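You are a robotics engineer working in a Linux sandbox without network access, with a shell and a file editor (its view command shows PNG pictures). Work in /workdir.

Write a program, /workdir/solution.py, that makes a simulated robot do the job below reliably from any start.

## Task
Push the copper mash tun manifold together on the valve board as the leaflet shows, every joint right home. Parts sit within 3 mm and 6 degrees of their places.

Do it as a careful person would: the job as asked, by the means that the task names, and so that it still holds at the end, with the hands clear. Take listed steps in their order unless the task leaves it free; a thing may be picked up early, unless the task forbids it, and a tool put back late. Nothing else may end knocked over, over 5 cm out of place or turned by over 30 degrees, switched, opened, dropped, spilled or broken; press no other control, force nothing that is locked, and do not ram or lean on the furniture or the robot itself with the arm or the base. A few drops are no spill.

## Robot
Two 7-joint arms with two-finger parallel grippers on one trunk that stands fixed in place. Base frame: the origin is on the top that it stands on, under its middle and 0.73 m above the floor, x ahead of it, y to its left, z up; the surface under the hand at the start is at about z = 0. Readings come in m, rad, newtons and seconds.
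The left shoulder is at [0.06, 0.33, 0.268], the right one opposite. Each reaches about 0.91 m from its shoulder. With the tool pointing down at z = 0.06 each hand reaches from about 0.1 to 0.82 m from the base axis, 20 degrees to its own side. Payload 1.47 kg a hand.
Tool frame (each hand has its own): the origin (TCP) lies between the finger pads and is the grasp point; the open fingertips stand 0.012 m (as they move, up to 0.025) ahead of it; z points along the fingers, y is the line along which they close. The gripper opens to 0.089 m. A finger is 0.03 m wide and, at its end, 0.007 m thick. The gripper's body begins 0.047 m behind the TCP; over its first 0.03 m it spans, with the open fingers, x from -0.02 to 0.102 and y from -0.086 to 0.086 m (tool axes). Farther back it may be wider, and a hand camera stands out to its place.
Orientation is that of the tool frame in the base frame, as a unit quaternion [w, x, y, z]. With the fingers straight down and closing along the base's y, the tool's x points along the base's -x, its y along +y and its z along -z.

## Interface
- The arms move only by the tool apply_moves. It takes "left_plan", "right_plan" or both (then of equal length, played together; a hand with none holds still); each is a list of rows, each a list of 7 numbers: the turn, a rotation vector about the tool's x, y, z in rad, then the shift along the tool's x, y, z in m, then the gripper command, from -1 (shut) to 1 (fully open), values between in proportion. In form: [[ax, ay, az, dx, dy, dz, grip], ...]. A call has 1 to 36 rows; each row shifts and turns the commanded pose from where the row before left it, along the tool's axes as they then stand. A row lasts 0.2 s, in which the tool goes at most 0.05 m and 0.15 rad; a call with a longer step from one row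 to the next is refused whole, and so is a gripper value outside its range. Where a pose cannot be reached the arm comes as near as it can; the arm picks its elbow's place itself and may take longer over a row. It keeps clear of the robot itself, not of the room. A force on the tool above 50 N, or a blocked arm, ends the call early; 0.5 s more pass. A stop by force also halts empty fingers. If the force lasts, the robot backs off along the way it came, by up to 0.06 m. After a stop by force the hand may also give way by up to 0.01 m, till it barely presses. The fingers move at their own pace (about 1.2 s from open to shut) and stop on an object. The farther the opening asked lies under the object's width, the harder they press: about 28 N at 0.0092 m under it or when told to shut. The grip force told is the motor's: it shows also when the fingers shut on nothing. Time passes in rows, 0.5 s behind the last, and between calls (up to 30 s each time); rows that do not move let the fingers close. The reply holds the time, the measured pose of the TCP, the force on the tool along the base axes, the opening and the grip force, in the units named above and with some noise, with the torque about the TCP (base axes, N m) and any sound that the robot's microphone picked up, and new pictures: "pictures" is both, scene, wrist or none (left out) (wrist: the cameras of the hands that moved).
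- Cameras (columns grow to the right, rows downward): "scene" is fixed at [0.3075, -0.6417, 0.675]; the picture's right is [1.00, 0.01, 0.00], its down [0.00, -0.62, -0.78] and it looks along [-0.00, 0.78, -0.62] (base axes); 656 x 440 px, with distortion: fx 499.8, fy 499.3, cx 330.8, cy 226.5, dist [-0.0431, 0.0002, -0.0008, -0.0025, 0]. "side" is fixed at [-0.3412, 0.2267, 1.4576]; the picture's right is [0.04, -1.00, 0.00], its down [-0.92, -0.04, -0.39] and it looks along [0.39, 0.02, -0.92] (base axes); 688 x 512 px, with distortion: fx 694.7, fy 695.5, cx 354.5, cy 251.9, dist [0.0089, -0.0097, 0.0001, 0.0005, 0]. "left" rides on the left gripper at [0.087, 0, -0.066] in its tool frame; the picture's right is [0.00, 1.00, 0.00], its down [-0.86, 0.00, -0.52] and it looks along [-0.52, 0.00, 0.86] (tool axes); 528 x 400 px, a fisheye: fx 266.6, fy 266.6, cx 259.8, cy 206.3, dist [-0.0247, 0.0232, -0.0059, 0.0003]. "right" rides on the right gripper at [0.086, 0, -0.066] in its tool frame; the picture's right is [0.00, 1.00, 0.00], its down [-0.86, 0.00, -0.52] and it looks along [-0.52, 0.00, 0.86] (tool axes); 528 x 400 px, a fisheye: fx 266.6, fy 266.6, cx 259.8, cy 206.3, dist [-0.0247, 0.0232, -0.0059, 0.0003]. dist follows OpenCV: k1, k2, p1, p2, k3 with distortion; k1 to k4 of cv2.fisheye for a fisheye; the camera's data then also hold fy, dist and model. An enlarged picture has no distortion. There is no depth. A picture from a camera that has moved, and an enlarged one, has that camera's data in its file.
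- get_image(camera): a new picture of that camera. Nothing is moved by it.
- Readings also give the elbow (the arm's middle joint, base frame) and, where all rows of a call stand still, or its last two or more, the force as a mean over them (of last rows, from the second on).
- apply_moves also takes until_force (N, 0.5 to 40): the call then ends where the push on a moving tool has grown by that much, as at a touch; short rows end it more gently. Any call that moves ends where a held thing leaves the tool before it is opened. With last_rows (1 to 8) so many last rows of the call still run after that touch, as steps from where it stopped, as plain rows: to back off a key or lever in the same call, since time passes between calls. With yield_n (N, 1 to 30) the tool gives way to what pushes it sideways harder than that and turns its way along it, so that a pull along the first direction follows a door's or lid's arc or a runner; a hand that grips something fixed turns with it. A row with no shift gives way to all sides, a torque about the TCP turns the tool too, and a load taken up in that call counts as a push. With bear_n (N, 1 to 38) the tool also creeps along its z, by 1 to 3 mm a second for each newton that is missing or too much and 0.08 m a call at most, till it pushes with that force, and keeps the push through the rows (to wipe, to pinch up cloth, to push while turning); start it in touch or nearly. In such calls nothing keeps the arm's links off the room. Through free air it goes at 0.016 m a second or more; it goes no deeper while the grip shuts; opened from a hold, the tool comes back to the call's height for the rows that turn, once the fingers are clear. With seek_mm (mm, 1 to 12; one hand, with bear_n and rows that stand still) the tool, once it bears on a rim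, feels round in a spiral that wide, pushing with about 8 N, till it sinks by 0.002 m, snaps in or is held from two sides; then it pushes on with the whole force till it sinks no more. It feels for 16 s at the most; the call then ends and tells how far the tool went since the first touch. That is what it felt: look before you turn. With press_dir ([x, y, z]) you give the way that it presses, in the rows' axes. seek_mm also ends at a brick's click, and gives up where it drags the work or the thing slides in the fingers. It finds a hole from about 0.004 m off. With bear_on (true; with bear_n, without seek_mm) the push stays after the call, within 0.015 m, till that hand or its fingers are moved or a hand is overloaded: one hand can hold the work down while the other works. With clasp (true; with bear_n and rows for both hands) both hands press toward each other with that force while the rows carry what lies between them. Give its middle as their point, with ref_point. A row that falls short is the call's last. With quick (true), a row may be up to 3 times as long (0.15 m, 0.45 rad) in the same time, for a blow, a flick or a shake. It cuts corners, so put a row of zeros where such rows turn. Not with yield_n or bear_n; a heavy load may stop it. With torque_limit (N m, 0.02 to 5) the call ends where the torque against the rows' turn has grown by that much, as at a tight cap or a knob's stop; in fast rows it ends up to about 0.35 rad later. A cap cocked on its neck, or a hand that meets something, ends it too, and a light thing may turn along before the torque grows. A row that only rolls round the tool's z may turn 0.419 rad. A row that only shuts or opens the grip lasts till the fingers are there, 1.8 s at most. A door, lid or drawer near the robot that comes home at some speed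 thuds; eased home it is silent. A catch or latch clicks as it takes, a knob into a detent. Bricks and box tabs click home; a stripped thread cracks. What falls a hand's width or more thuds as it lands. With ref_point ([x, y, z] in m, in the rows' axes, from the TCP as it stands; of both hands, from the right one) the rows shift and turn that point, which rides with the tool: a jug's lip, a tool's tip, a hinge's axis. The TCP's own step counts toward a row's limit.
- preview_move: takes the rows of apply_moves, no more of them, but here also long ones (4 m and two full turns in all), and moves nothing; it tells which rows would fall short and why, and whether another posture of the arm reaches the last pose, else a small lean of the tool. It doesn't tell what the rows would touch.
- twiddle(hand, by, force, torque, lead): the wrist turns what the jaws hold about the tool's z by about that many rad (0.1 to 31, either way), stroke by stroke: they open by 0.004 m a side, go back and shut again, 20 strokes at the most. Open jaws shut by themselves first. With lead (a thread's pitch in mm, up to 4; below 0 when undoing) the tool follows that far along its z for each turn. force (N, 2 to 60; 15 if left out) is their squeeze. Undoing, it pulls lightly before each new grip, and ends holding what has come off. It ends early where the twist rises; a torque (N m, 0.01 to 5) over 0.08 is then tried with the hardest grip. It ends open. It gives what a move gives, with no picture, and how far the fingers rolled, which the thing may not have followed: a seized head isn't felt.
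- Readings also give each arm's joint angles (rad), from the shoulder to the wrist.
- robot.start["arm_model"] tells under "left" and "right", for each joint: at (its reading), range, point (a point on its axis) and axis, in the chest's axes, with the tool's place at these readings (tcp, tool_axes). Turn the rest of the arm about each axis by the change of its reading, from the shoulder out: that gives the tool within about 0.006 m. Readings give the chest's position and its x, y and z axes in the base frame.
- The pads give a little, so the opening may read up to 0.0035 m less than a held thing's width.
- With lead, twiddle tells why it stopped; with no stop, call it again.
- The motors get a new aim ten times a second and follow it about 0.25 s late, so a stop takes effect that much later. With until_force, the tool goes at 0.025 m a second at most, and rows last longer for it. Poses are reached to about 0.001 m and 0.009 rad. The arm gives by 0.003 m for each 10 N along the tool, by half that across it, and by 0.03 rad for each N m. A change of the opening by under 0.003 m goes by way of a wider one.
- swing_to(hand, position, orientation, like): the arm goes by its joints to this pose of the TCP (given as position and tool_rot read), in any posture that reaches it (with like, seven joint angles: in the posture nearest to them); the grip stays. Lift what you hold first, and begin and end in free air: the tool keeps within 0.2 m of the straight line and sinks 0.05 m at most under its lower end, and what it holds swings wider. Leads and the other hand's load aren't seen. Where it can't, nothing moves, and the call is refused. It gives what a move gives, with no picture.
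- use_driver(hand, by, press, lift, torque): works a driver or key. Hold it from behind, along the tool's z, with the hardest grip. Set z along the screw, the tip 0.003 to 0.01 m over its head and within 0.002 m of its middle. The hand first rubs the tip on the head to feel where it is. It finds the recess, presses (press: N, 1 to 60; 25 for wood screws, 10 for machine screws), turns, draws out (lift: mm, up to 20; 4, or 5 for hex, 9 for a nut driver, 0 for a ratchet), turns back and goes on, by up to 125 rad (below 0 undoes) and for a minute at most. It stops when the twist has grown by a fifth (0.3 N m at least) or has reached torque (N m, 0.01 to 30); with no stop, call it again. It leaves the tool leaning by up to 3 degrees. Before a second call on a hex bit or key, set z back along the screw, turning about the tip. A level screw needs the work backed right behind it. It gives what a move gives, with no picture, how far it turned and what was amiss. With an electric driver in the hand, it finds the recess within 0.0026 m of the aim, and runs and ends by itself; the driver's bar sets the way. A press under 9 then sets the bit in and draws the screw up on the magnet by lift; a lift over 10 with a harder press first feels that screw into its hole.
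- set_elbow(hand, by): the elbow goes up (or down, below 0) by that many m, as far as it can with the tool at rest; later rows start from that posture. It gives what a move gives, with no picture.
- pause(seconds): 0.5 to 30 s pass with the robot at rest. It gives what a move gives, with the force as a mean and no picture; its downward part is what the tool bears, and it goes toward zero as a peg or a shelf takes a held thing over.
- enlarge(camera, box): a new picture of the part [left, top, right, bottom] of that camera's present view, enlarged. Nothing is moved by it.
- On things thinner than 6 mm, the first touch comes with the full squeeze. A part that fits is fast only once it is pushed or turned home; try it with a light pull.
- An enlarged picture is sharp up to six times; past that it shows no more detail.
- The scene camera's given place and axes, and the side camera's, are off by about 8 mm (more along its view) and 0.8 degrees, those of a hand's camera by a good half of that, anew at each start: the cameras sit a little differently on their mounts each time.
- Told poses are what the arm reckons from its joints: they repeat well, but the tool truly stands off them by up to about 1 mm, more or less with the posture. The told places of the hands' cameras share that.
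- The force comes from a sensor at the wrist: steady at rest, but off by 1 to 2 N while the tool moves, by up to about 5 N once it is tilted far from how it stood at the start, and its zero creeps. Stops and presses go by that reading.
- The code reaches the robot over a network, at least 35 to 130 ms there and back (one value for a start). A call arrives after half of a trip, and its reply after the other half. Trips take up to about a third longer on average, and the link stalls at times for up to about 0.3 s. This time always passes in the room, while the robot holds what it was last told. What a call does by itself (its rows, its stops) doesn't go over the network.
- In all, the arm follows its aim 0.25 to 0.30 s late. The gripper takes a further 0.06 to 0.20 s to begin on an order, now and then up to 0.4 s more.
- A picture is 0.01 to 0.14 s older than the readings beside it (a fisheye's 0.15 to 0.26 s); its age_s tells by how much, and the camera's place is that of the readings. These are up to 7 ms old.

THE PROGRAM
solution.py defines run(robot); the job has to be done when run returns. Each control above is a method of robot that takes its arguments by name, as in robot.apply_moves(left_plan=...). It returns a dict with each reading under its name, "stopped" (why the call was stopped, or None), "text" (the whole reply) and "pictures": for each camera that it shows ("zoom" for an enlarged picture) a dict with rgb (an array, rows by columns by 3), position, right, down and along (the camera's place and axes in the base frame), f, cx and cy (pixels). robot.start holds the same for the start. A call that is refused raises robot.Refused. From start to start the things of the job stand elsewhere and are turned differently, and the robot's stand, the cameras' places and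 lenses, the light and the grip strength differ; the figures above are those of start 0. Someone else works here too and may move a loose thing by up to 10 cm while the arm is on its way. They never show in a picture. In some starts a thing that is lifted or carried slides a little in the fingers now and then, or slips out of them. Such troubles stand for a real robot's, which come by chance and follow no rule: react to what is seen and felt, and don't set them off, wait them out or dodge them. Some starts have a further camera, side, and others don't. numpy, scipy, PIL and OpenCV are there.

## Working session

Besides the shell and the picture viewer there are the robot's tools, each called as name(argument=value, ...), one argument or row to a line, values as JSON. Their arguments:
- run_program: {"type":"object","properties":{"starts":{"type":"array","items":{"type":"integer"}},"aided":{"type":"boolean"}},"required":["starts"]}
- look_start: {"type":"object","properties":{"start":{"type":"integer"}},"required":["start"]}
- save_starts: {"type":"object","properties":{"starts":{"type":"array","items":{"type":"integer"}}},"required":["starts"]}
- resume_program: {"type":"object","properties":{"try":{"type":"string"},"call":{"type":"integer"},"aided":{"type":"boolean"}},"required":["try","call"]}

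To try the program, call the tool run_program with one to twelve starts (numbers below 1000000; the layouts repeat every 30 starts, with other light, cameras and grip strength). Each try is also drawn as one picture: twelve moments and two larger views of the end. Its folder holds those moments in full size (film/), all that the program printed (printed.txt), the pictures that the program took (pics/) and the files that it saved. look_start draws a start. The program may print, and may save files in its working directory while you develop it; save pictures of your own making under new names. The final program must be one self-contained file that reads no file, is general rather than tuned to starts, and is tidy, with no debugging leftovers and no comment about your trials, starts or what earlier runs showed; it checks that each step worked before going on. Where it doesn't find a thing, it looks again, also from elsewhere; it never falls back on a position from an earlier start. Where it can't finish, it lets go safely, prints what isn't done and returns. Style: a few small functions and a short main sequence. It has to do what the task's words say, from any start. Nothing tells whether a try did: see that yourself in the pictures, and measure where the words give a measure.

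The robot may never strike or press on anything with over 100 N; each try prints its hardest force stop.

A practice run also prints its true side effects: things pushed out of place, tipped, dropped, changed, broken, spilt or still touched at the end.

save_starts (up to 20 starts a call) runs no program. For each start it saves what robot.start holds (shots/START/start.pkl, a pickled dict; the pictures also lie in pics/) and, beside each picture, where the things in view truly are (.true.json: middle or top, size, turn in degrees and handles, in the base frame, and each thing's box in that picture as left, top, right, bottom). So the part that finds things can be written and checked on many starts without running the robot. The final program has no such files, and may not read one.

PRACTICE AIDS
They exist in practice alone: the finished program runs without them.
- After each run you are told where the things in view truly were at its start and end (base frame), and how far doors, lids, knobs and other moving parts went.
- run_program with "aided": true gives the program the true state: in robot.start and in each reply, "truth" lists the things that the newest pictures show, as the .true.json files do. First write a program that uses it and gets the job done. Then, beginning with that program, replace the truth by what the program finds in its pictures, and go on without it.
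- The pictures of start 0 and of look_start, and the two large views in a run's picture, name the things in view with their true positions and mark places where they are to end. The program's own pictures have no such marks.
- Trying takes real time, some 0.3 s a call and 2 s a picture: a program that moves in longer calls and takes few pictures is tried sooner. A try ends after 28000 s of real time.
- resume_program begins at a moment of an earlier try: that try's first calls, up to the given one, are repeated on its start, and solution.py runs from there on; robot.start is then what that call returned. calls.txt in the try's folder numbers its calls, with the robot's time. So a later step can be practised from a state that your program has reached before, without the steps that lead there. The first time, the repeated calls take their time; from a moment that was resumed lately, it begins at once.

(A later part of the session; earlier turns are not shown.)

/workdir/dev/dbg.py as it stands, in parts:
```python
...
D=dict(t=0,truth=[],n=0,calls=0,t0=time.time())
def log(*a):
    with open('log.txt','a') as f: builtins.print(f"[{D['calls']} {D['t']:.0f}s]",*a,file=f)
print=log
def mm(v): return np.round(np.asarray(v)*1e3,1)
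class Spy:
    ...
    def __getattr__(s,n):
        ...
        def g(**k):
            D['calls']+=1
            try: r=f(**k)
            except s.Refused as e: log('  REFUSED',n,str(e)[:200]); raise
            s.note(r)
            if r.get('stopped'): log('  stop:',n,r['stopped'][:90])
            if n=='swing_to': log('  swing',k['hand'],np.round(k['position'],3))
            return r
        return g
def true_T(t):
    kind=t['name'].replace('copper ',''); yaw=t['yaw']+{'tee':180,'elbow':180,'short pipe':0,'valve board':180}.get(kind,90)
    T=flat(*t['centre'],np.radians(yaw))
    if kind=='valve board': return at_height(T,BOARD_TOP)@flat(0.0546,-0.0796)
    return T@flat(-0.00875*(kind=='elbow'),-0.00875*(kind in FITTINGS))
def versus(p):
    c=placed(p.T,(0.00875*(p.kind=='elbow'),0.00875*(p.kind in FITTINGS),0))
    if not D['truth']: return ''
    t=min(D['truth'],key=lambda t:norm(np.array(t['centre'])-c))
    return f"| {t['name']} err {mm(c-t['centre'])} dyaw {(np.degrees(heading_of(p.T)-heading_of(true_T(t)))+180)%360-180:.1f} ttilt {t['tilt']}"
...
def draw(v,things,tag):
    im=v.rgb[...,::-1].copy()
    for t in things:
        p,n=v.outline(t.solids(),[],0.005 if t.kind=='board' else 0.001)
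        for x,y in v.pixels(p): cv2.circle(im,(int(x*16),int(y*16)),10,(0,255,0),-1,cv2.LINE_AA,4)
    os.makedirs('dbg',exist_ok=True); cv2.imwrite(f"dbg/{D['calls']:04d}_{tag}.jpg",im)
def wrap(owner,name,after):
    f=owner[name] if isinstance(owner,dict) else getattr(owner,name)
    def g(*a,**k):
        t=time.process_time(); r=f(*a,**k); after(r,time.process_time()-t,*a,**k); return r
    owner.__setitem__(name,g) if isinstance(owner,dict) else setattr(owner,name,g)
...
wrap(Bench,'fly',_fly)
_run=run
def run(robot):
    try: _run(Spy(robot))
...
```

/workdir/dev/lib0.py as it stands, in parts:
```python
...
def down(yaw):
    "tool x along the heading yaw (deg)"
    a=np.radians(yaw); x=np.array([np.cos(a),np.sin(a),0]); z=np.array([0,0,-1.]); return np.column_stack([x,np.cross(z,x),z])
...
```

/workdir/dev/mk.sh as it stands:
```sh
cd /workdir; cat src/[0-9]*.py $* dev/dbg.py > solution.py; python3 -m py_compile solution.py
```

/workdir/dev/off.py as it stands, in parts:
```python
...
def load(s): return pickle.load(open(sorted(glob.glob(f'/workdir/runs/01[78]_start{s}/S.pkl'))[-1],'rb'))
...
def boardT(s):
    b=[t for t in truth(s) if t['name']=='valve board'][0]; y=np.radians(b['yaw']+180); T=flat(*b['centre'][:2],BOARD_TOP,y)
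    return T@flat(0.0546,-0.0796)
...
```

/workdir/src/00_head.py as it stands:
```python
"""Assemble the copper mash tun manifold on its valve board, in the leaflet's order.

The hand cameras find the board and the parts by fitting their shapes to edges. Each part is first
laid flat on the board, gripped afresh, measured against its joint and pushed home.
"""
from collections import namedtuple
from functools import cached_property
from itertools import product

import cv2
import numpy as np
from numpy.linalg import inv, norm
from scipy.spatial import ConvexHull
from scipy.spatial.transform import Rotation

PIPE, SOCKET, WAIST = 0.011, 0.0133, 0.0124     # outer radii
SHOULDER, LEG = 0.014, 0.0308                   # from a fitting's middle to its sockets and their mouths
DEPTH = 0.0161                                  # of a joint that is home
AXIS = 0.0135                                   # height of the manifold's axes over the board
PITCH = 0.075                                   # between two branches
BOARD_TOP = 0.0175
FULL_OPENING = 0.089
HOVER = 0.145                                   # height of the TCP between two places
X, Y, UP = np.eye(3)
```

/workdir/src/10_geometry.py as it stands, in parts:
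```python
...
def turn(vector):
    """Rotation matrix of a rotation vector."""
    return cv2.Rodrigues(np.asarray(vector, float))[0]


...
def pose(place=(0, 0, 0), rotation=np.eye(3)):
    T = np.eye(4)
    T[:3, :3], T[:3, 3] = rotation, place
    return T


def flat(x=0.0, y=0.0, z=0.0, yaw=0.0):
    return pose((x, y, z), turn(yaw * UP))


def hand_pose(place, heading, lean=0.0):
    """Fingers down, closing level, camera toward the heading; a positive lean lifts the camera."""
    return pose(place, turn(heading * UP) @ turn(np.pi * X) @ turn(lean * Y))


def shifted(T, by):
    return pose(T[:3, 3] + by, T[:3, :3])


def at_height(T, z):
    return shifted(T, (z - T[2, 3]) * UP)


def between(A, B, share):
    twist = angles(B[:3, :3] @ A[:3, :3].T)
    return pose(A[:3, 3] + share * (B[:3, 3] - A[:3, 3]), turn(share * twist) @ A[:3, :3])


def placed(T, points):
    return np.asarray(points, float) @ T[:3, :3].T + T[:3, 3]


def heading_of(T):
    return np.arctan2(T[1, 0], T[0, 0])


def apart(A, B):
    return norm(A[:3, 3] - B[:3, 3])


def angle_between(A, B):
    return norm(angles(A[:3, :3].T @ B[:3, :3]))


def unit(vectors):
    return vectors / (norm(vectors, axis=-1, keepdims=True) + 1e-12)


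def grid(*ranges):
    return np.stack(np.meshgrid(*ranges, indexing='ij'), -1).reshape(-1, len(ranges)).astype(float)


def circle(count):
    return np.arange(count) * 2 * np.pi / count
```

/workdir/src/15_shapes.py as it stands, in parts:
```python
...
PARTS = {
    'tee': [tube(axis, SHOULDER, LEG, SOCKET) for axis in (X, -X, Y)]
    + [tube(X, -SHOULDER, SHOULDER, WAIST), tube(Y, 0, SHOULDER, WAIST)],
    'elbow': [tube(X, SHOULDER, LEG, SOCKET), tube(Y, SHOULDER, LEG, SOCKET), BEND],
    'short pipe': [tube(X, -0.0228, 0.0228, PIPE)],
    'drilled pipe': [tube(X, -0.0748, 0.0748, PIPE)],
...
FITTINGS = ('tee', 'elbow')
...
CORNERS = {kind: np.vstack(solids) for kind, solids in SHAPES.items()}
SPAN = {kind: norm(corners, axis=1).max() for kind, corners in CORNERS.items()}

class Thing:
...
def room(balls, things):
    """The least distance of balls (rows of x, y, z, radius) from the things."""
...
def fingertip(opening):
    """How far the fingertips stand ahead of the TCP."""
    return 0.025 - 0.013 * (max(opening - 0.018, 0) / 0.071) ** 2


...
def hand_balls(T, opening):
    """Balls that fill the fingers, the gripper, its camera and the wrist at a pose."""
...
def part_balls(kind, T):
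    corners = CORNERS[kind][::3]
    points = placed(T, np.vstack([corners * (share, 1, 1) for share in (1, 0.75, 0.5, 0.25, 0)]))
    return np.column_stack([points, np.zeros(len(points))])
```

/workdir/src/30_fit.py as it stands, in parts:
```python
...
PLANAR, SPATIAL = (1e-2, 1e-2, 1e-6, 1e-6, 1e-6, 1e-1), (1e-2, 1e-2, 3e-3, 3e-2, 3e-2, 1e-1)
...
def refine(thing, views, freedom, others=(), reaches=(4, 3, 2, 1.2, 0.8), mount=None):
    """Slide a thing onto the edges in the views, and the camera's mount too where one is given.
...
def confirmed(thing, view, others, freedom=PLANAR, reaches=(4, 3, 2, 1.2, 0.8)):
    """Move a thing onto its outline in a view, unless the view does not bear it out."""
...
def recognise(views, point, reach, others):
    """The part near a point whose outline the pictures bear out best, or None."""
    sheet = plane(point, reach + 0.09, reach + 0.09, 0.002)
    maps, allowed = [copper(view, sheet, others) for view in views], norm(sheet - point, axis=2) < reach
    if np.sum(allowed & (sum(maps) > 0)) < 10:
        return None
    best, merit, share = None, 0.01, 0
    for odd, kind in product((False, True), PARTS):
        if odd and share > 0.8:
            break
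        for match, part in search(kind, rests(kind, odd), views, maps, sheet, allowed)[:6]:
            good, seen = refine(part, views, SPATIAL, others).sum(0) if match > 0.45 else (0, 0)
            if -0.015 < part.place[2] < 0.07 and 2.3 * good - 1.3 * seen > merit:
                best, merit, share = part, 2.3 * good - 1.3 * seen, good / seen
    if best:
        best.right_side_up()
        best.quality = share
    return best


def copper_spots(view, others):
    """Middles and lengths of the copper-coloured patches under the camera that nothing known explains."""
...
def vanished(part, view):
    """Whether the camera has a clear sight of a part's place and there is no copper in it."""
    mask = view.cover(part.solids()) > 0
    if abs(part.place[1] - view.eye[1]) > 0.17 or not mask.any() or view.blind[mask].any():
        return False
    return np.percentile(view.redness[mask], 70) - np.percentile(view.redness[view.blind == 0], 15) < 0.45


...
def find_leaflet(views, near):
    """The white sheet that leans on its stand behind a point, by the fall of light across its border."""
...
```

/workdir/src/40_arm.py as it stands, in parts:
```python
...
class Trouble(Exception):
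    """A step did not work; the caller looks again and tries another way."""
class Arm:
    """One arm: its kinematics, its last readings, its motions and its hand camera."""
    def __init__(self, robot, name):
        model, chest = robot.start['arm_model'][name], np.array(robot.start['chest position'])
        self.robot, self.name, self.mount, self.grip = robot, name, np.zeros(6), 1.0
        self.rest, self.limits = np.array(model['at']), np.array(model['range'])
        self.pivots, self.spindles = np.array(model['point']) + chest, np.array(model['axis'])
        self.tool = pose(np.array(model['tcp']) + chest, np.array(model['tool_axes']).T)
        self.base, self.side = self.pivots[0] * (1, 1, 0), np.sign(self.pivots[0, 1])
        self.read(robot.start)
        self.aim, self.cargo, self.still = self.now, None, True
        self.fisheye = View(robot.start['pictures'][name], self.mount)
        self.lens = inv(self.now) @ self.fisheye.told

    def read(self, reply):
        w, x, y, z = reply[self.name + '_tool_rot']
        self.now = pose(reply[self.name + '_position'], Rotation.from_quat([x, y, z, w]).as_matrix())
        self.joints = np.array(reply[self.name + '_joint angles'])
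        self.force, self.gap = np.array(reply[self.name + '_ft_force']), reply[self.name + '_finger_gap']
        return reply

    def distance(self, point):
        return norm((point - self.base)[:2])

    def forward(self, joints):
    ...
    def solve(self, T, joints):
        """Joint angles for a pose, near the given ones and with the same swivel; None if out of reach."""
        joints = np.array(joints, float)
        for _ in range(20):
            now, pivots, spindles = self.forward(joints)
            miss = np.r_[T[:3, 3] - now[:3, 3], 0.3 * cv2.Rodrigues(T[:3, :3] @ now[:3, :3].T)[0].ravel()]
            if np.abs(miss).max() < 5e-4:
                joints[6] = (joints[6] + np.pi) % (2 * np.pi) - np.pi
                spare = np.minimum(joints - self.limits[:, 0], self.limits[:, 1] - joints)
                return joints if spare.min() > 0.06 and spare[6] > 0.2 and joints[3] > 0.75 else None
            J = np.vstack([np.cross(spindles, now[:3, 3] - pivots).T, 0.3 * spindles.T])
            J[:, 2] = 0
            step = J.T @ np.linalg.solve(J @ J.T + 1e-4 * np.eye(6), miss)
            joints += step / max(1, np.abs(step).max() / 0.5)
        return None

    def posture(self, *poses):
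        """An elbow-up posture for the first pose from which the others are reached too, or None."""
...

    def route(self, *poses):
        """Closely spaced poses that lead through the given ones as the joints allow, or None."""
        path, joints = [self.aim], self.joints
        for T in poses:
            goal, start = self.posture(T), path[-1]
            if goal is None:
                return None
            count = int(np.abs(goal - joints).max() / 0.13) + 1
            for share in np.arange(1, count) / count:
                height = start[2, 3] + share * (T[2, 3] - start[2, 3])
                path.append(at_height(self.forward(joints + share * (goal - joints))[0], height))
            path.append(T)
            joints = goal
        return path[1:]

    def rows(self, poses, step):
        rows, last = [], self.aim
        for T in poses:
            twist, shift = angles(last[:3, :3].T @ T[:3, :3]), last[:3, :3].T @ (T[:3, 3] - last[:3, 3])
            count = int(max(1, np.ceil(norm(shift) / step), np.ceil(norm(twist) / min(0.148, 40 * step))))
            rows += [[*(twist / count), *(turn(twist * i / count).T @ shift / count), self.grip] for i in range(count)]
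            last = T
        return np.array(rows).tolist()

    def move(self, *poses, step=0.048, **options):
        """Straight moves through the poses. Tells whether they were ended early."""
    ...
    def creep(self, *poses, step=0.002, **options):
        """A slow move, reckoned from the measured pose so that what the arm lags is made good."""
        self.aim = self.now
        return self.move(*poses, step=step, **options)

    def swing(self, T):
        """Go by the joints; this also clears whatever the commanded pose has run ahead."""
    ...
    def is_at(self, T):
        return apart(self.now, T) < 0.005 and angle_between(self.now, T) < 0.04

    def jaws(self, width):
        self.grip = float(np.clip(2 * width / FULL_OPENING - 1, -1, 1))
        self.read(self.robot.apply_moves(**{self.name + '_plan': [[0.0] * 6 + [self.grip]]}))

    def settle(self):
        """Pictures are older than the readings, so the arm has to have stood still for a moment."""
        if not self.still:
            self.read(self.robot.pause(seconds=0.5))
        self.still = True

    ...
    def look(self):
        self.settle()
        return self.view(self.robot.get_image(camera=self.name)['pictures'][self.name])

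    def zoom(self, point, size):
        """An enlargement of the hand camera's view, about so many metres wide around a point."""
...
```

View /tmp/m.png

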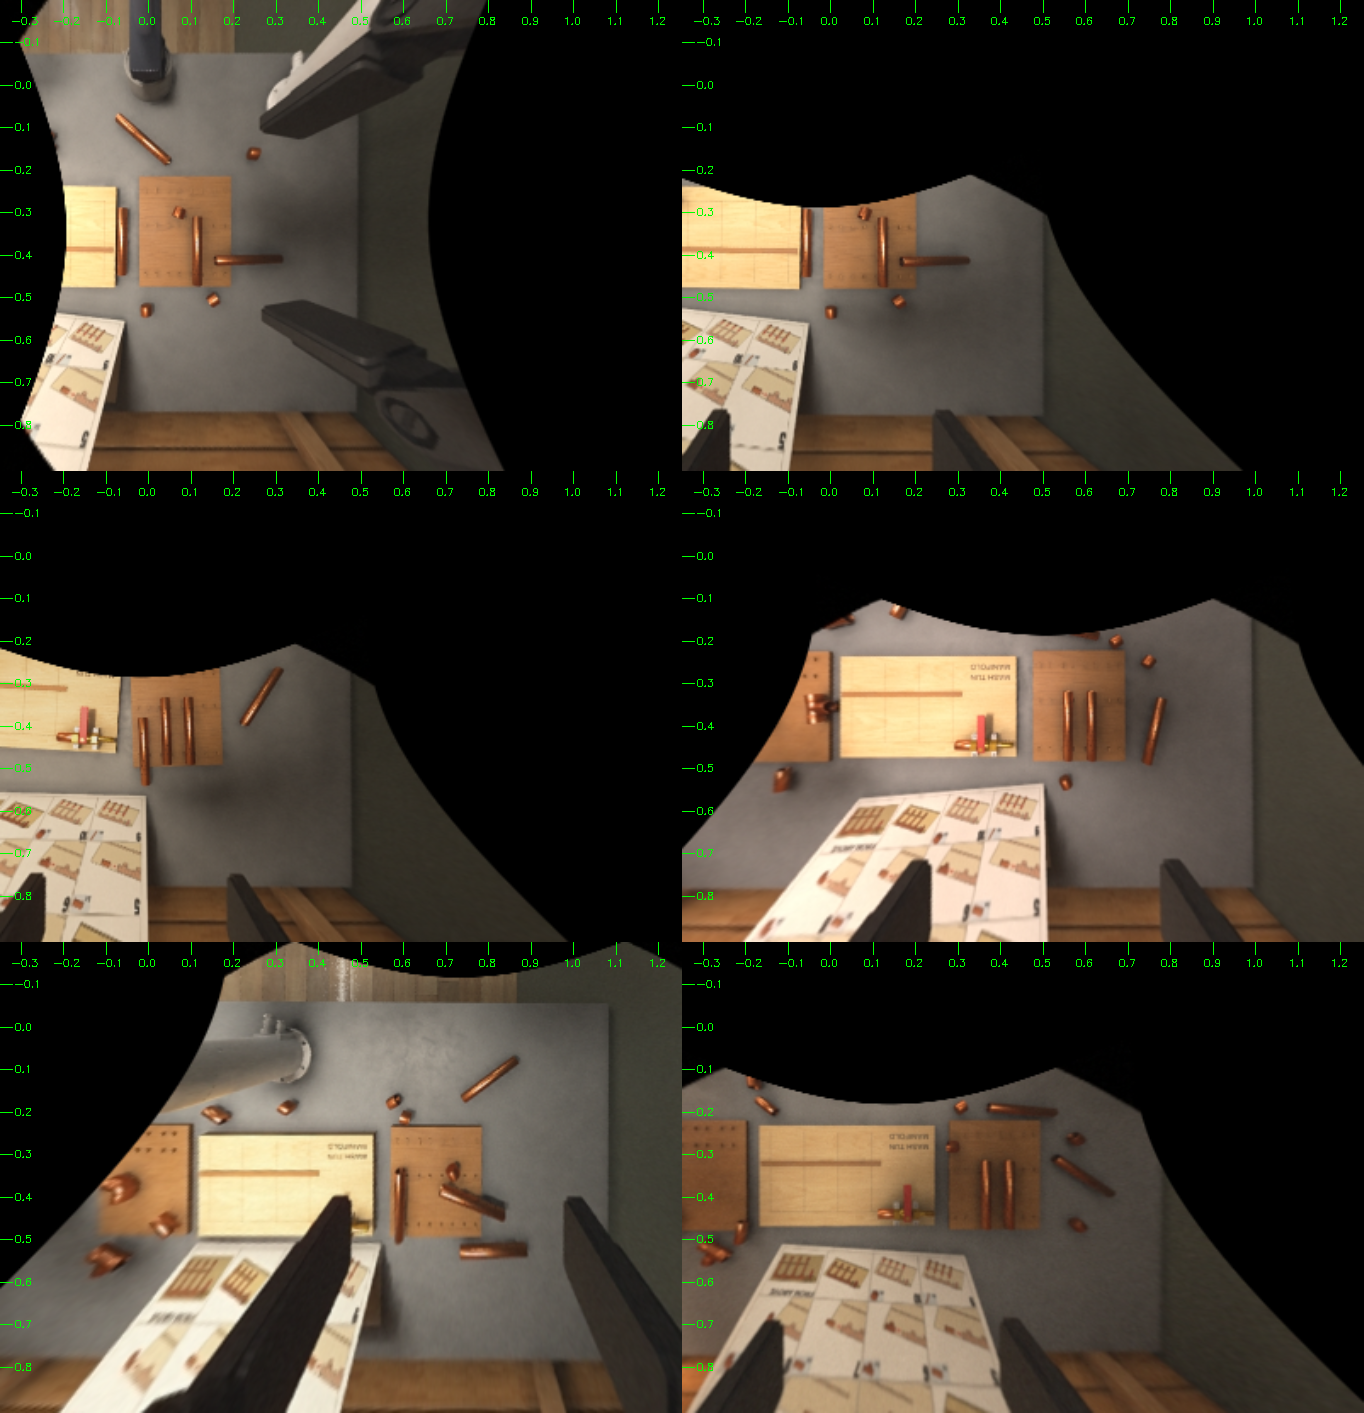

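```bash
cd /workdir
python3 - <<'E'
import re
p='src/00_head.py'; s=open(p).read()
s=s.replace("HOVER = 0.145                                   # height of the TCP between two places\n",
"HOVER = 0.155                                   # height of the TCP between two places\nELBOW_ROOM = 0.75                               # to either side of the board; a wall may stand beyond\n")
open(p,'w').write(s)

p='src/40_arm.py'; s=open(p).read()
s=s.replace("self.aim, self.cargo, self.still = self.now, None, True","self.aim, self.cargo, self.still, self.midline = self.now, None, True, 0.0")
s=s.replace("""                return joints if spare.min() > 0.06 and spare[6] > 0.2 and joints[3] > 0.75 else None
""","""                tucked = abs(pivots[3, 1] - self.midline) < max(ELBOW_ROOM - 0.15, abs(self.base[1] - self.midline) + 0.01)
                return joints if spare.min() > 0.06 and spare[6] > 0.2 and joints[3] > 0.75 and tucked else None
""")
a=s.index("    def route(self"); b=s.index("    def rows(self")
s=s[:a]+'''    def route(self, *poses):
        """Closely spaced poses that swings through the given ones pass, or None."""
        path, joints = [], self.joints
        for T in poses:
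            goal = self.posture(T)
            if goal is None:
                return None
            count = int(np.abs(goal - joints).max() / 0.13) + 1
            path += [self.forward(joints + (goal - joints) * (i + 1) / count)[0] for i in range(count)]
            joints = goal
        return path

'''+s[b:]
open(p,'w').write(s)

p='src/30_fit.py'; s=open(p).read()
s=s.replace("""            if -0.015 < part.place[2] < 0.07 and 2.3 * good - 1.3 * seen > merit:
""","""            balls = part_balls(kind, part.T)
            if 2.3 * good - 1.3 * seen > merit and -0.012 < balls[:, 2].min() < 0.04 and room(balls, others) > -0.006:
""")
open(p,'w').write(s)
E
cat > src/50_bench.py <<'E'

# ---------------------------------------------------------------- the bench

Step = namedtuple('Step', 'kind seat host')
STEPS = [Step(kind, flat(-PITCH * i / 2, 0, AXIS), i - 1) for i, kind in enumerate(['tee', 'short pipe'] * 3 + ['elbow'])]
STEPS += [Step('drilled pipe', flat(-PITCH * i, 0.0895, AXIS, -np.pi / 2), 2 * i) for i in range(4)]
STEPS += [Step('stop end', flat(-PITCH * i, 0.159, AXIS, -np.pi / 2), 7 + i) for i in range(4)]


class Bench:
    """What is known of the room, and the moves through free air that keep clear of it."""

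    def __init__(self, robot):
        self.both = self.arms = [Arm(robot, 'left'), Arm(robot, 'right')]
        self.board, self.leaflet, self.loose, self.fitted, self.misses = None, None, [], {}, []

    def on_board(self, kind, z=0.0):
        return Thing(kind, self.board.T @ flat(z=z))

    def centre(self):
        return placed(self.board.T, CORNERS['board'].mean(0))

    def in_sight(self, *without):
        """The known things that can hide a part or pass for one."""
        things = [self.leaflet, self.on_board('valve'), self.on_board('stub', AXIS), *self.loose, *self.fitted.values()]
        return [thing for thing in things if thing not in without]

    def furniture(self):
        """The tall things. Nothing is known of the room behind the farthest thing that was seen."""
        things = [Thing('trunk', pose()), *(Thing('arm base', pose(arm.base)) for arm in self.both)]
        if self.board:
            back = max([self.leaflet.place[0] + 0.2] + [part.place[0] + 0.09 for part in self.loose])
            things += [self.leaflet, Thing('wall', flat(back))]
            things += [Thing('wall', flat(0, self.centre()[1] + side * ELBOW_ROOM, 0, side * np.pi / 2)) for side in (1, -1)]
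        return things

    def obstacles(self, *without):
        return self.furniture() + self.in_sight(self.leaflet, *without) + [self.on_board('slab'), self.on_board('strip')]

    def clearance(self, arm, T, things):
        balls = hand_balls(T, arm.gap)
        if arm.cargo:
            balls = np.vstack([balls, part_balls(arm.cargo.kind, T @ arm.cargo.T)])
        return room(balls, things)

    def travel(self, arm, goal):
        """Bring a hand to a pose in free air, after the other one has made room."""
        self.park(self.both[arm is self.both[0]])
        self.fly(arm, goal)

    def park(self, arm):
        berth = hand_pose((0.42, arm.base[1], 0.74), 0, 1.3)
        if apart(arm.now, berth) > 0.02:
            self.fly(arm, berth)

    def fly(self, arm, goal):
        if arm.now[2, 3] < min(HOVER, goal[2, 3]) - 0.01:
            arm.move(at_height(arm.aim, min(HOVER, goal[2, 3])))
        if arm.is_at(goal):
            return
        things, ends = self.furniture() + [Thing('table', flat(z=0.09))], [arm.now, goal]
        margin = min(0.02, *(self.clearance(arm, T, things) - 0.004 for T in ends))
        middle = at_height(between(*ends, 0.5), max(arm.now[2, 3], goal[2, 3]) + 0.03)
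        gates = [hand_pose((0.33, T[1, 3], z), heading_of(S)) for z, T, S in product((0.2, 0.36), ends, ends)]
        for detour in [[], [middle]] + [[gate] for gate in gates] + [[at_height(T, 0.36) for T in ends]]:
            path = arm.route(*detour, goal)
            if path and all(self.clearance(arm, T, things) > margin for T in path):
                if all(arm.swing(T) for T in detour + [goal]):
                    return
                if arm.cargo and not arm.holds():
                    break
        raise Trouble(f'the {arm.name} hand cannot get there')

    def station(self, eye, heading, arms):
        """Put a hand's camera at a place, looking down. Gives the arm, or None if it cannot be done."""
        for arm, swerve, lean in product(arms, (0, 0.5, -0.5), (0.27, 0.55, 0)):
            T = hand_pose((0, 0, 0), heading(arm) + swerve, lean)
            T = shifted(T, eye - (T @ arm.lens)[:3, 3])
            if arm.posture(T) is not None and self.clearance(arm, T, self.furniture()) > 0.025:
                with suppress(Trouble):
                    self.travel(arm, T)
                    return arm
        return None

    def find_board(self):
        """Find the board and the leaflet from high up. Only arms that stand near the board take part in the work."""
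        for x, y in ((0.36, 0.2), (0.3, 0.3), (0.38, 0.1)):
            views = [arm.look() for arm in self.both
                     if self.station((x, arm.side * y, 0.45), lambda arm: -arm.side * np.pi / 2, [arm])]
            board = find_board(views) if views else None
            if board:
                refine(board, views, PLANAR, reaches=(12, 10, 8))
                self.move_board(board)
                self.leaflet = find_leaflet(views, self.centre())
                for arm in self.both:
                    arm.midline = self.centre()[1]
                near, far = sorted(self.both, key=lambda arm: arm.distance(self.centre()))
                self.arms = [near, far] if abs(far.base[1] - far.midline) < ELBOW_ROOM - 0.21 else [near]
                return
        raise Trouble('the valve board is not in sight')

    def move_board(self, board):
        for part in self.fitted.values():
            part.T = board.T @ inv(self.board.T) @ part.T
        self.board = board

    def track_board(self, arm):
        """The board lies loose, so its place is checked before each use."""
        board, others = Thing('board', self.board.T), self.in_sight() + arm.carried()
        good, seen = refine(board, [arm.look()], PLANAR, others, (6, 4, 3, 2, 1.5, 1.2))[0]
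        if good < 0.35 * seen:
            raise Trouble('the board is no longer where it was')
        self.move_board(board)

    def calibrate(self, arm):
        """Learn how a hand's camera sits on its mount, from the board's edges as the hand turns over two places."""
        views, centre = [], self.centre()
        toward = np.copysign(1, arm.base[1] - centre[1])
        for along, z in ((0.12, 0.14), (-0.1 if arm is self.arms[0] else 0.04, 0.25)):
            place = np.array([centre[0] - 0.01, centre[1] + toward * along, z])
            azimuth = np.arctan2(*(place - arm.base)[1::-1])
            for swerve in np.array([-2.35, -0.8, 0.8, 2.35]) * (-1 if views else 1):
                with suppress(Trouble):
                    self.travel(arm, hand_pose(place, azimuth + swerve))
                    views.append(arm.look())
        if len(views) < 4:
            raise Trouble(f'the {arm.name} camera cannot be checked against the board')
        refine(self.board, views, PLANAR, self.in_sight(), (12, 10, 8, 6, 4, 3, 2, 2, 1.5, 1.5), arm.mount)

    def scan(self, x, y):
        """Bring the list of loose parts up to date for a band across the table."""
        arms = self.arms if abs(y - self.arms[0].base[1]) < 0.5 else self.arms[::-1]
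        arm = self.station(np.array([x, y, 0.4]), lambda arm: np.copysign(np.pi / 2, y - arm.base[1]), arms)
        if not arm:
            return
        view = arm.look()
        self.loose = [part for part in self.loose if not vanished(part, view)]
        for middle, length in copper_spots(view, self.in_sight()):
            close = arm.zoom(middle, length + 0.07)
            while len(self.loose) < 20 and (part := recognise([close], middle, 0.01 + length / 2, self.in_sight())):
                self.loose.append(part)

    def survey(self, x=0.33, shift=0.0):
        for offset in (0.5, 0.3, 0.1, -0.1, -0.3, -0.5):
            self.scan(x, self.centre()[1] + self.arms[0].side * offset + shift)

    def hover_over(self, point):
        """Bring a hand to where its camera has a close look at a point; gives the arm and a second such pose."""
        options = []
        for arm, heading, lean in product(self.arms, circle(12), (0, 0.3, 0.6, 0.9)):
            T = hand_pose(point, heading, lean)
            T = T @ flat(z=(HOVER - point[2]) / T[2, 2])
            strain = max(0.25 - arm.distance(T[:3, 3]), arm.distance(T[:3, 3]) - 0.55, 0)
            options.append((lean + 0.05 * angle_between(arm.now, T) + 6 * strain + 0.4 * (arm is not self.arms[0]), arm, T))
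        for _, arm, T in sorted(options, key=lambda option: option[0]):
            for second in (T @ flat(y=0.06), T @ flat(y=-0.06)):
                if all(self.clearance(arm, S, self.furniture()) > 0.025 for S in (T, second)) and arm.posture(T, second) is not None:
                    with suppress(Trouble):
                        self.travel(arm, T)
                        return arm, second
        raise Trouble('no camera gets near enough')

    def examine(self, part):
        """Recognise a loose part afresh from two close views; where it has gone, look round for it."""
        arm, second = self.hover_over(part.place)
        size = 2 * SPAN[part.kind] + 0.05
        views = [arm.zoom(part.place, size)]
        arm.move(second)
        views.append(arm.zoom(part.place, size))
        self.loose.remove(part)
        found = recognise(views, at_height(part.T, np.clip(part.place[2], 0.014, 0.04))[:3, 3], 0.035, self.in_sight())
        if found:
            self.loose.append(found)
        if not found or found.kind != part.kind:
            self.scan(0.33, part.place[1])
            raise Trouble(f'the {part.kind} is no longer where it was')
        if self.lies_ready(found):
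            found.T = flat(*found.place[:2], BOARD_TOP + RADIUS[found.kind], heading_of(found.T))
            refine(found, views, PLANAR, self.in_sight(found), (1.5, 1, 0.8))
        return found

    def lies_ready(self, part):
        """Whether a part lies flat on the board, off the strip."""
        x, y, z = placed(inv(self.board.T), part.place) - (0, 0, RADIUS[part.kind])
        low, high = CORNERS['board'].min(0), CORNERS['board'].max(0)
        level = part.tilt < 0.0025 / SPAN[part.kind] + 0.01 and abs(z) < 0.003
        flat_out = flat(*part.place[:2], BOARD_TOP + RADIUS[part.kind], heading_of(part.T))
        clear = room(part_balls(part.kind, flat_out), [self.on_board('strip')]) > 0
        return level and clear and low[0] < x < high[0] and low[1] < y < high[1]
E
cat > src/60_grip.py <<'E'


# ---------------------------------------------------------------- gripping and moving parts
# A grip closes at a point of the part, either square to a round leg or along a fixed axis.
# Each part's first grip is the one that leaves its joint free.

Grip = namedtuple('Grip', 'cost point axis round width')
ACROSS, OFFSET = LEG + SOCKET, (LEG - SOCKET) / 2
GRIPS = {
    'tee': [Grip(0, OFFSET * Y, Y, False, ACROSS), Grip(0.3, 0 * X, X, False, 2 * LEG), Grip(0.3, 0.005 * Y, UP, False, 2 * SOCKET)]
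    + [Grip(0.6, 0.031 * leg, leg, True, 2 * SOCKET) for leg in (X, -X, Y)],
    'elbow': [Grip(0, 0.01 * leg + OFFSET * other, other, False, ACROSS) for leg, other in ((X, Y), (Y, X))]
    + [Grip(0.3, 0.007 * (X + Y), UP, False, 2 * SOCKET)] + [Grip(0.6, 0.031 * leg, leg, True, 2 * SOCKET) for leg in (X, Y)],
    'short pipe': [Grip(20 * abs(at), at * X, X, True, 2 * PIPE) for at in (-0.012, 0, 0.012, -0.024, 0.024)]
    + [Grip(0.4, 0 * X, X, False, 0.0456)],
    'drilled pipe': [Grip(10 * abs(at), at * X, X, True, 2 * PIPE) for at in (0.03, 0, -0.03, 0.05, -0.05, 0.07, -0.07)],
    'stop end': [Grip(0, 0 * X, X, True, 2 * SOCKET), Grip(0.4, 0 * X, X, False, 0.0216)],
}
Hold = namedtuple('Hold', 'cost arm T width opening')


def gripping_pose(part, grip, sense, lean):
    """The hand's pose for a grip, with the pads' lower corner a little below the point gripped."""
    axis = part.T[:3, :3] @ grip.axis
    y = sense * (unit(np.cross(UP + 1e-6 * Y, axis)) if grip.round else axis)
    z = unit(y * y[2] - UP)
    R = np.column_stack([np.cross(y, z), y, z]) @ turn(lean * Y)
    depth = 0.0085 if part.kind in FITTINGS or lean else 0.0075
    inward = min(0.015, 0.5 * depth / max(abs(np.sin(lean)), 1e-6))
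    on_pad = (np.sign(lean) * (inward - 0.015), 0, fingertip(grip.width) - (depth - inward * abs(np.sin(lean))) / np.cos(lean))
    return pose(placed(part.T, grip.point) - R @ on_pad, R)


def holds(bench, part, grips, leans):
    """The ways in which a hand can come down on a part and grip it, the best first."""
    things, options = bench.obstacles(part), []
    floor = Thing('table', flat(z=max(0, placed(part.T, CORNERS[part.kind])[:, 2].min() - 0.001)))
    for grip, sense, lean in product(grips, (1, -1), leans):
        if not grip.round and abs(part.T[2, :3] @ grip.axis) > 0.6:
            continue
        T = gripping_pose(part, grip, sense, lean)
        column = [shifted(T, rise * UP) for rise in (0, 0.015, 0.03, 0.06, 0.09, 0.12)]
        for spare in (0.012, 0.006):
            free = min(room(hand_balls(S, grip.width + spare), things) for S in column)
            balls = hand_balls(T, grip.width + spare)
            if free > 0.001 and room(balls, [floor, part]) > 0.001:
                cost = grip.cost + 0.8 * abs(lean) + 2 * abs(T[2, 1]) + 0.002 / spare + 0.002 / free
                cost += sum(apart(T, miss) < 0.015 and angle_between(T, miss) < 0.4 for miss in bench.misses)
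                options += [Hold(cost + strain(bench, arm, T), arm, T, grip.width, grip.width + spare) for arm in bench.arms]
                break
    return (hold for hold in sorted(options, key=lambda hold: hold.cost) if reaches(hold.arm, hold.T))


def strain(bench, arm, T):
    """What it costs to work with this arm there rather than with the nearer one at an easy distance."""
    wrist = arm.distance(placed(T, -0.2 * UP))
    return 0.4 * (arm is not bench.arms[0]) + 6 * max(0.25 - wrist, wrist - 0.58, 0)


def reaches(arm, *poses):
    return arm.posture(at_height(poses[0], HOVER), *poses) is not None


def descend(bench, arm, T):
    """Come down to a pose: briskly over the board, whose things are known, and elsewhere feeling the way."""
    known = room(np.array([[*T[:2, 3], 0, 0]]), [bench.on_board('slab')]) < 0
    if arm.move(T, **({} if known else {'until_force': 6})):
        raise Trouble('the hand met something on its way down')


def grasp(bench, part, hold):
    """Grip a part after a last look at it, and note how it sits in the hand."""
    arm, relative = hold.arm, inv(part.T) @ hold.T
    bench.misses.append(hold.T)
    bench.travel(arm, at_height(hold.T, HOVER))
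    arm.grip = 2 * max(hold.opening, 0.05) / FULL_OPENING - 1
    descend(bench, arm, shifted(hold.T, 0.05 * UP))
    if not confirmed(part, arm.zoom(part.place, 2 * SPAN[part.kind] + 0.03), bench.in_sight()):
        raise Trouble(f'the {part.kind} has moved')
    arm.jaws(hold.opening)
    T = part.T @ relative
    arm.creep(shifted(T, 0.024 * UP), step=0.01)
    arm.creep(T, step=0.004, until_force=5)
    if arm.now[2, 3] > T[2, 3] + 0.003:
        raise Trouble('a finger landed on something')
    arm.jaws(hold.width - 0.012)
    arm.cargo, arm.width = Thing(part.kind, inv(T) @ part.T), hold.width
    if not arm.holds():
        arm.let_go()
        raise Trouble(f'the fingers missed the {part.kind}')
    bench.misses.pop()
    bench.loose.remove(part)


def resting_places(bench, part, seat):
    """Free places on the board where a part can lie flat, the nearest to its seat first."""
    things, places = bench.obstacles(part), []
    things = [thing for thing in things if thing.kind not in ('slab', 'strip')]
    for x, y, yaw in grid(np.arange(-0.205, 0.11, 0.045), (0.062, 0.148), circle(4)):
        T = bench.board.T @ flat(x, y, RADIUS[part.kind], yaw)
        balls = part_balls(part.kind, T)
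        if room(balls, things) > 0.012 and room(balls * (1, 1, 0, 0), [bench.on_board('strip', -BOARD_TOP)]) > 0.004:
            places.append((3 * apart(T, seat) + 0.15 * angle_between(T, seat), Thing(part.kind, T)))
    return [place for _, place in sorted(places, key=lambda place: place[0])]


def laying_pose(bench, arm, cargo, opening, place, tip=np.eye(3)):
    """The hand's pose that rests its cargo at a place, or None. The tip is what cannot be levelled out."""
    T = place.T @ pose(rotation=tip) @ inv(cargo.T)
    lowest = min(part_balls(cargo.kind, T @ cargo.T)[:, 2].min(), hand_balls(T, opening)[:, 2:].dot((1, -1)).min())
    T = shifted(T, (BOARD_TOP - lowest) * UP)
    things = [thing for thing in bench.obstacles() if thing.kind != 'slab' and thing is not cargo]
    free = min(room(hand_balls(shifted(T, rise * UP), opening), things) for rise in (0.002, 0.04, 0.08, 0.12))
    return T if T[2, 2] < -0.42 and free > 0.003 and reaches(arm, T) else None


def lay_down(bench, arm, T):
    """Carry the hand's cargo to a pose over the board, set it down and let go."""
    relative = inv(bench.board.T) @ T
    bench.travel(arm, at_height(T, HOVER))
    bench.track_board(arm)
    T = bench.board.T @ relative
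    descend(bench, arm, shifted(T, 0.018 * UP))
    arm.move(shifted(T, -0.006 * UP), step=0.002, until_force=3)
    bench.loose.append(arm.carried()[0])
    arm.let_go()
    arm.move(at_height(arm.aim, HOVER))
    return bench.loose[-1]


def fetch(bench, part, number):
    """Lay a part flat on the board, at a place from which a hand can take it to its seat."""
    places = [place for place in resting_places(bench, part, bench.board.T @ STEPS[number].seat)]
    usable = {}
    askew = np.cross(UP, part.T[:3, 2])
    level = pose(part.place, turn(-part.tilt * unit(askew)) @ part.T[:3, :3])
    for share in (0, 0.3, 0.6) if part.tilt > 0.3 else (0,):
        tip = turn(share * part.tilt * level[:3, :3].T @ unit(askew))
        for hold in holds(bench, part, GRIPS[part.kind], (0, 0.3, -0.3, 0.55, -0.55, 0.8, 1.05)):
            cargo = Thing(part.kind, inv(hold.T) @ part.T)
            for place in places:
                T = laying_pose(bench, hold.arm, cargo, hold.opening, place, tip)
                if T is not None and place not in usable:
                    usable[place] = joining_hold(bench, place, number, part)
                if T is not None and usable[place]:
                    grasp(bench, part, hold)
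                    return lay_down(bench, hold.arm, T)
    raise Trouble(f'no grip on the {part.kind} is free')
E
cat > src/70_join.py <<'E'


# ---------------------------------------------------------------- joining

# A joint has little play, so the part comes at it askew, hooks its leading edge and then straightens.
# Rows: how far its nose is past the mouth (mm), how far aside (mm), how far turned (degrees).
HOOK = np.array([(-9, 3, 20), (-3.6, 3, 20), (-1.6, 2.5, 20), (-1.6, -2, 20), (1.6, -2, 12), (4.6, -1, 0), (8, 0, 0)])
GAP = 0.012


def nose(kind):
    return CORNERS[kind][:, 0].max()


def entry(kind, mouth, side):
    """The poses that take a part into a joint's mouth."""
    male = -1 if kind.endswith('pipe') else 1
    return [mouth @ flat(past / 1000, -male * side * aside / 1000, 0, side * np.radians(yaw)) @ flat(-nose(kind))
            for past, aside, yaw in HOOK]


def mouth_of(bench, number):
    """Where the joint for a step begins, as its host truly lies; its axes are those of the step's seat."""
    step = STEPS[number]
    mouth = step.seat @ flat(nose(step.kind) - DEPTH)
    host = bench.fitted[step.host].T @ inv(STEPS[step.host].seat) if step.host >= 0 else bench.board.T
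    return flat(*(host @ mouth)[:2, 3], BOARD_TOP + AXIS, heading_of(bench.board.T @ mouth))


def joining_hold(bench, part, number, *without):
    """A grip on a part that lies on the board with which it can be put in, and the side to come from; or None."""
    seat, things, options = bench.board.T @ STEPS[number].seat, bench.obstacles(part, *without), []
    for hold in holds(bench, part, GRIPS[part.kind][:1], (0, 0.25, -0.25, 0.5, -0.5)):
        relative = inv(part.T) @ hold.T
        for side in (1, -1):
            poses = [T @ relative for T in [seat @ flat(-DEPTH - GAP), *entry(part.kind, mouth_of(bench, number), side), seat]]
            if min(room(hand_balls(T, hold.opening), things) for T in poses) > 0.0015 and reaches(hold.arm, *poses):
                options.append((hold.cost + strain(bench, hold.arm, poses[0]) - 0.5 * relative[0, 0], hold, side))
                break
        if options and hold.cost > min(option[0] for option in options) + 0.5:
            break
    return min(options, key=lambda option: option[0])[1:] if options else None


def sight(bench, arm, point):
    """A close picture, and the carried part as it shows in it."""
    part = arm.carried()[0]
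    view = arm.zoom(point, 0.12)
    if not confirmed(part, view, bench.in_sight()):
        raise Trouble(f'the {part.kind} has slipped in the fingers')
    return view, part


def join(bench, part, number, hold, side):
    """Take a part from the board and push it onto its joint."""
    step, arm = STEPS[number], hold.arm
    grasp(bench, part, hold)
    arm.cargo.T = inv(arm.now) @ sight(bench, arm, placed(part.T, nose(part.kind) * X))[1].T
    relative = inv(arm.cargo.T)
    ready = mouth_of(bench, number) @ flat(-GAP - nose(part.kind)) @ relative
    bench.travel(arm, at_height(ready, HOVER))
    bench.track_board(arm)
    ready = mouth_of(bench, number) @ flat(-GAP - nose(part.kind)) @ relative
    descend(bench, arm, shifted(ready, 0.012 * UP))
    arm.creep(shifted(ready, 0.0005 * UP), until_force=5)
    bench.track_board(arm)
    view, seen = sight(bench, arm, mouth_of(bench, number)[:3, 3])
    if apart(seen.T, arm.carried()[0].T) > 0.0008:
        raise Trouble(f'the {part.kind} has slipped in the fingers')
    host = bench.fitted.get(step.host) or bench.on_board('stub', AXIS)
    if not confirmed(host, view, bench.in_sight() + [seen]):
        raise Trouble('the joint is not where it should be')
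    if step.host < 0:
        bench.move_board(Thing('board', shifted(bench.board.T, (host.place - bench.board.place) * (1, 1, 0))))
    path = [T @ relative for T in entry(part.kind, mouth_of(bench, number), side)]
    arm.creep(path[0], step=0.003)
    arm.creep(*path[1:], step=0.0012, until_force=12)
    home = bench.board.T @ step.seat
    along = (inv(home) @ mouth_of(bench, number))[0, 3] + DEPTH - nose(part.kind)
    arm.creep(home @ flat(max(along, 0) + 0.001) @ relative, step=0.001, until_force=4)
    part.T = arm.carried()[0].T
    arm.let_go()
    arm.move(shifted(arm.aim, 0.05 * UP))
    bench.loose.append(part)
    view = arm.zoom(part.place, 2 * SPAN[part.kind] + 0.06)
    if not confirmed(part, view, bench.in_sight()) or apart(part.T, home) > 0.006:
        raise Trouble(f'the {part.kind} did not go in')
    bench.fitted[number] = bench.loose.pop()
E
python3 - <<'E'
p='/workdir/src/00_head.py'; s=open(p).read()
s=s.replace("from functools","from contextlib import suppress\nfrom functools"); open(p,'w').write(s)
p='/workdir/src/15_shapes.py'; s=open(p).read()
s=s.replace("SPAN = {kind","RADIUS = {kind: CORNERS[kind][:, 2].max() for kind in PARTS}\nSPAN = {kind"); open(p,'w').write(s)
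p='/workdir/src/40_arm.py'; s=open(p).read()
s=s.replace("self.aim, self.cargo, self.still, self.midline = self.now, None, True, 0.0","self.aim, self.still, self.midline, self.cargo, self.width = self.now, True, 0.0, None, 0.0")
s=s.replace("    def settle(self):",'''    def holds(self):
        return -0.0045 < self.gap - self.width < 0.003

    def carried(self):
        return [Thing(self.cargo.kind, self.now @ self.cargo.T)] if self.cargo else []

    def let_go(self):
        self.cargo, self.aim = None, self.now
        self.jaws(max(self.gap, self.width) + 0.008)

    def settle(self):''')
open(p,'w').write(s)
E
cat > dev/m2.py <<'E'


def run(robot):
    b=Bench(robot)
    b.find_board()
    for arm in b.arms[::-1]: b.calibrate(arm)
    b.survey(); print('found',len(b.loose))
    for number in range(LAST):
        step=STEPS[number]
        for attempt in range(6):
            try:
                part=min((p for p in b.loose if p.kind==step.kind),key=lambda p:apart(p.T,b.board.T)-b.lies_ready(p))
                part=b.examine(part)
                way=b.lies_ready(part) and joining_hold(b,part,number)
                if way: join(b,part,number,*way); break
                fetch(b,part,number)
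            except Trouble as e:
                print('TROUBLE',e)
                if any(a.cargo for a in b.arms): return
        else: return
LAST=3
E
python3 - <<'E'
p='/workdir/dev/dbg.py'; s=open(p).read()
s=s.replace("            if n=='swing_to': log('  swing',k['hand'],np.round(k['position'],3))\n","")
s=s.replace("_run=run\n",'''def _con(r,dt,thing,view,others,*a,**k):
    t=Thing(thing.kind,thing.T); g,n=refine(t,[view],PLANAR,[o for o in others if o is not thing],(0.8,))[0]
    log('  confirmed',r,thing.kind,f'{g*1e3:.0f}/{n*1e3:.0f}',versus(thing) if thing.kind in PARTS else ''); draw(view,[thing],'con_'+thing.kind[:4])
wrap(globals(),'confirmed',_con)
def board_truth():
    t=[t for t in D['truth'] if t['name']=='valve board']
    if t: D['board']=true_T(t[0])
    return D.get('board')
def _trk(r,dt,b,arm):
    B=board_truth()
    if B is not None: log('  board err',mm((inv(B)@b.board.T)[:2,3]),np.degrees(heading_of(inv(B)@b.board.T)).round(2),'z',arm.now[2,3].round(3))
wrap(Bench,'track_board',_trk)
def table(b):
    B=board_truth(); out=[]
    for n,p in b.fitted.items():
        t=min(D['truth'],key=lambda t:apart(true_T(t),p.T)) if D['truth'] else None
        e=inv(STEPS[n].seat)@inv(b.board.T)@p.T; s=f"{n}:{mm(e[:2,3])}"
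        if t and B is not None and apart(true_T(t),p.T)<0.012:
            e=inv(STEPS[n].seat)@inv(B)@true_T(t); s+=f"T{mm(e[:3,3])}{(np.degrees(heading_of(e))+90)%180-90:.0f}"
        out.append(s)
    return ' '.join(out)
wrap(globals(),'join',lambda r,dt,b,part,n,hold,side:log('JOINED',n,hold.arm.name,side,table(b)))
wrap(globals(),'fetch',lambda r,dt,b,part,n:log(f'FETCHED {dt:.1f}s',r.kind,(inv(b.board.T)@r.T)[:3,3]))
def _creep(r,dt,arm,*poses,**k):
    if arm.cargo: log('    creep miss',mm((inv(poses[-1])@arm.now)[:3,3]),'F',(arm.now[:3,:3].T@arm.force).round(1))
wrap(Arm,'creep',_creep)
_run=run
''')
open(p,'w').write(s)
E
sh dev/mk.sh dev/m2.py && cat > /tmp/w.py <<'E'
exec(open('/workdir/dev/off.py').read())
class R: start=pickle.load(open('shots/0/start.pkl','rb'))
b=Bench(R); a=b.arms[0]
for a in b.arms: print(a.posture(hand_pose((0.42,a.base[1],0.74),0,1.3)))
b.board=Thing('board',boardT(0)); b.leaflet=Thing('leaflet',flat(0.52,0.245)); b.arms=[b.both[0]]
for a in b.both: a.midline=0.245
p=Thing('tee',flat(0.143,0.03,0.0135,1.0)); b.loose=[p]
t=time.time(); H=list(holds(b,p,GRIPS['tee'],(0,0.3,-0.3,0.55,-0.55,0.8,1.05))); print(len(H),time.time()-t,H[0])
t=time.time(); P=resting_places(b,p,b.board.T); print(len(P),time.time()-t,(inv(b.board.T)@P[0].T)[:3,3])
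t=time.time(); print(joining_hold(b,P[0],0,p),time.time()-t)
E
python3 /tmp/w.py
```

```text
[ 0.0004 -0.7893  0.      1.9022 -0.0005  0.7286  0.0005]
[-0.0003 -0.7891  0.      1.9018  0.0004  0.7288 -0.0004]
47 0.397418737411499 Hold(cost=np.float64(0.23333333333333334), arm=<__main__.Arm object at 0x7fb1de1638c0>, T=array([[ 0.5403,  0.8415,  0.    ,  0.1356],
       [ 0.8415, -0.5403,  0.    ,  0.0347],
       [ 0.    ,  0.    , -1.    ,  0.0282],
       [ 0.    ,  0.    ,  0.    ,  1.    ]]), width=0.0441, opening=0.0561)
34 0.043593406677246094 [0.02   0.062  0.0133]
(Hold(cost=np.float64(0.6332207285383421), arm=<__main__.Arm object at 0x7fb1de1638c0>, T=array([[ 0.    ,  1.    ,  0.    ,  0.3548],
       [ 1.    , -0.    ,  0.    ,  0.3196],
       [ 0.    ,  0.    , -1.    ,  0.0455],
       [ 0.    ,  0.    ,  0.    ,  1.    ]]), width=0.0441, opening=0.0561), 1) 0.07936787605285645
```

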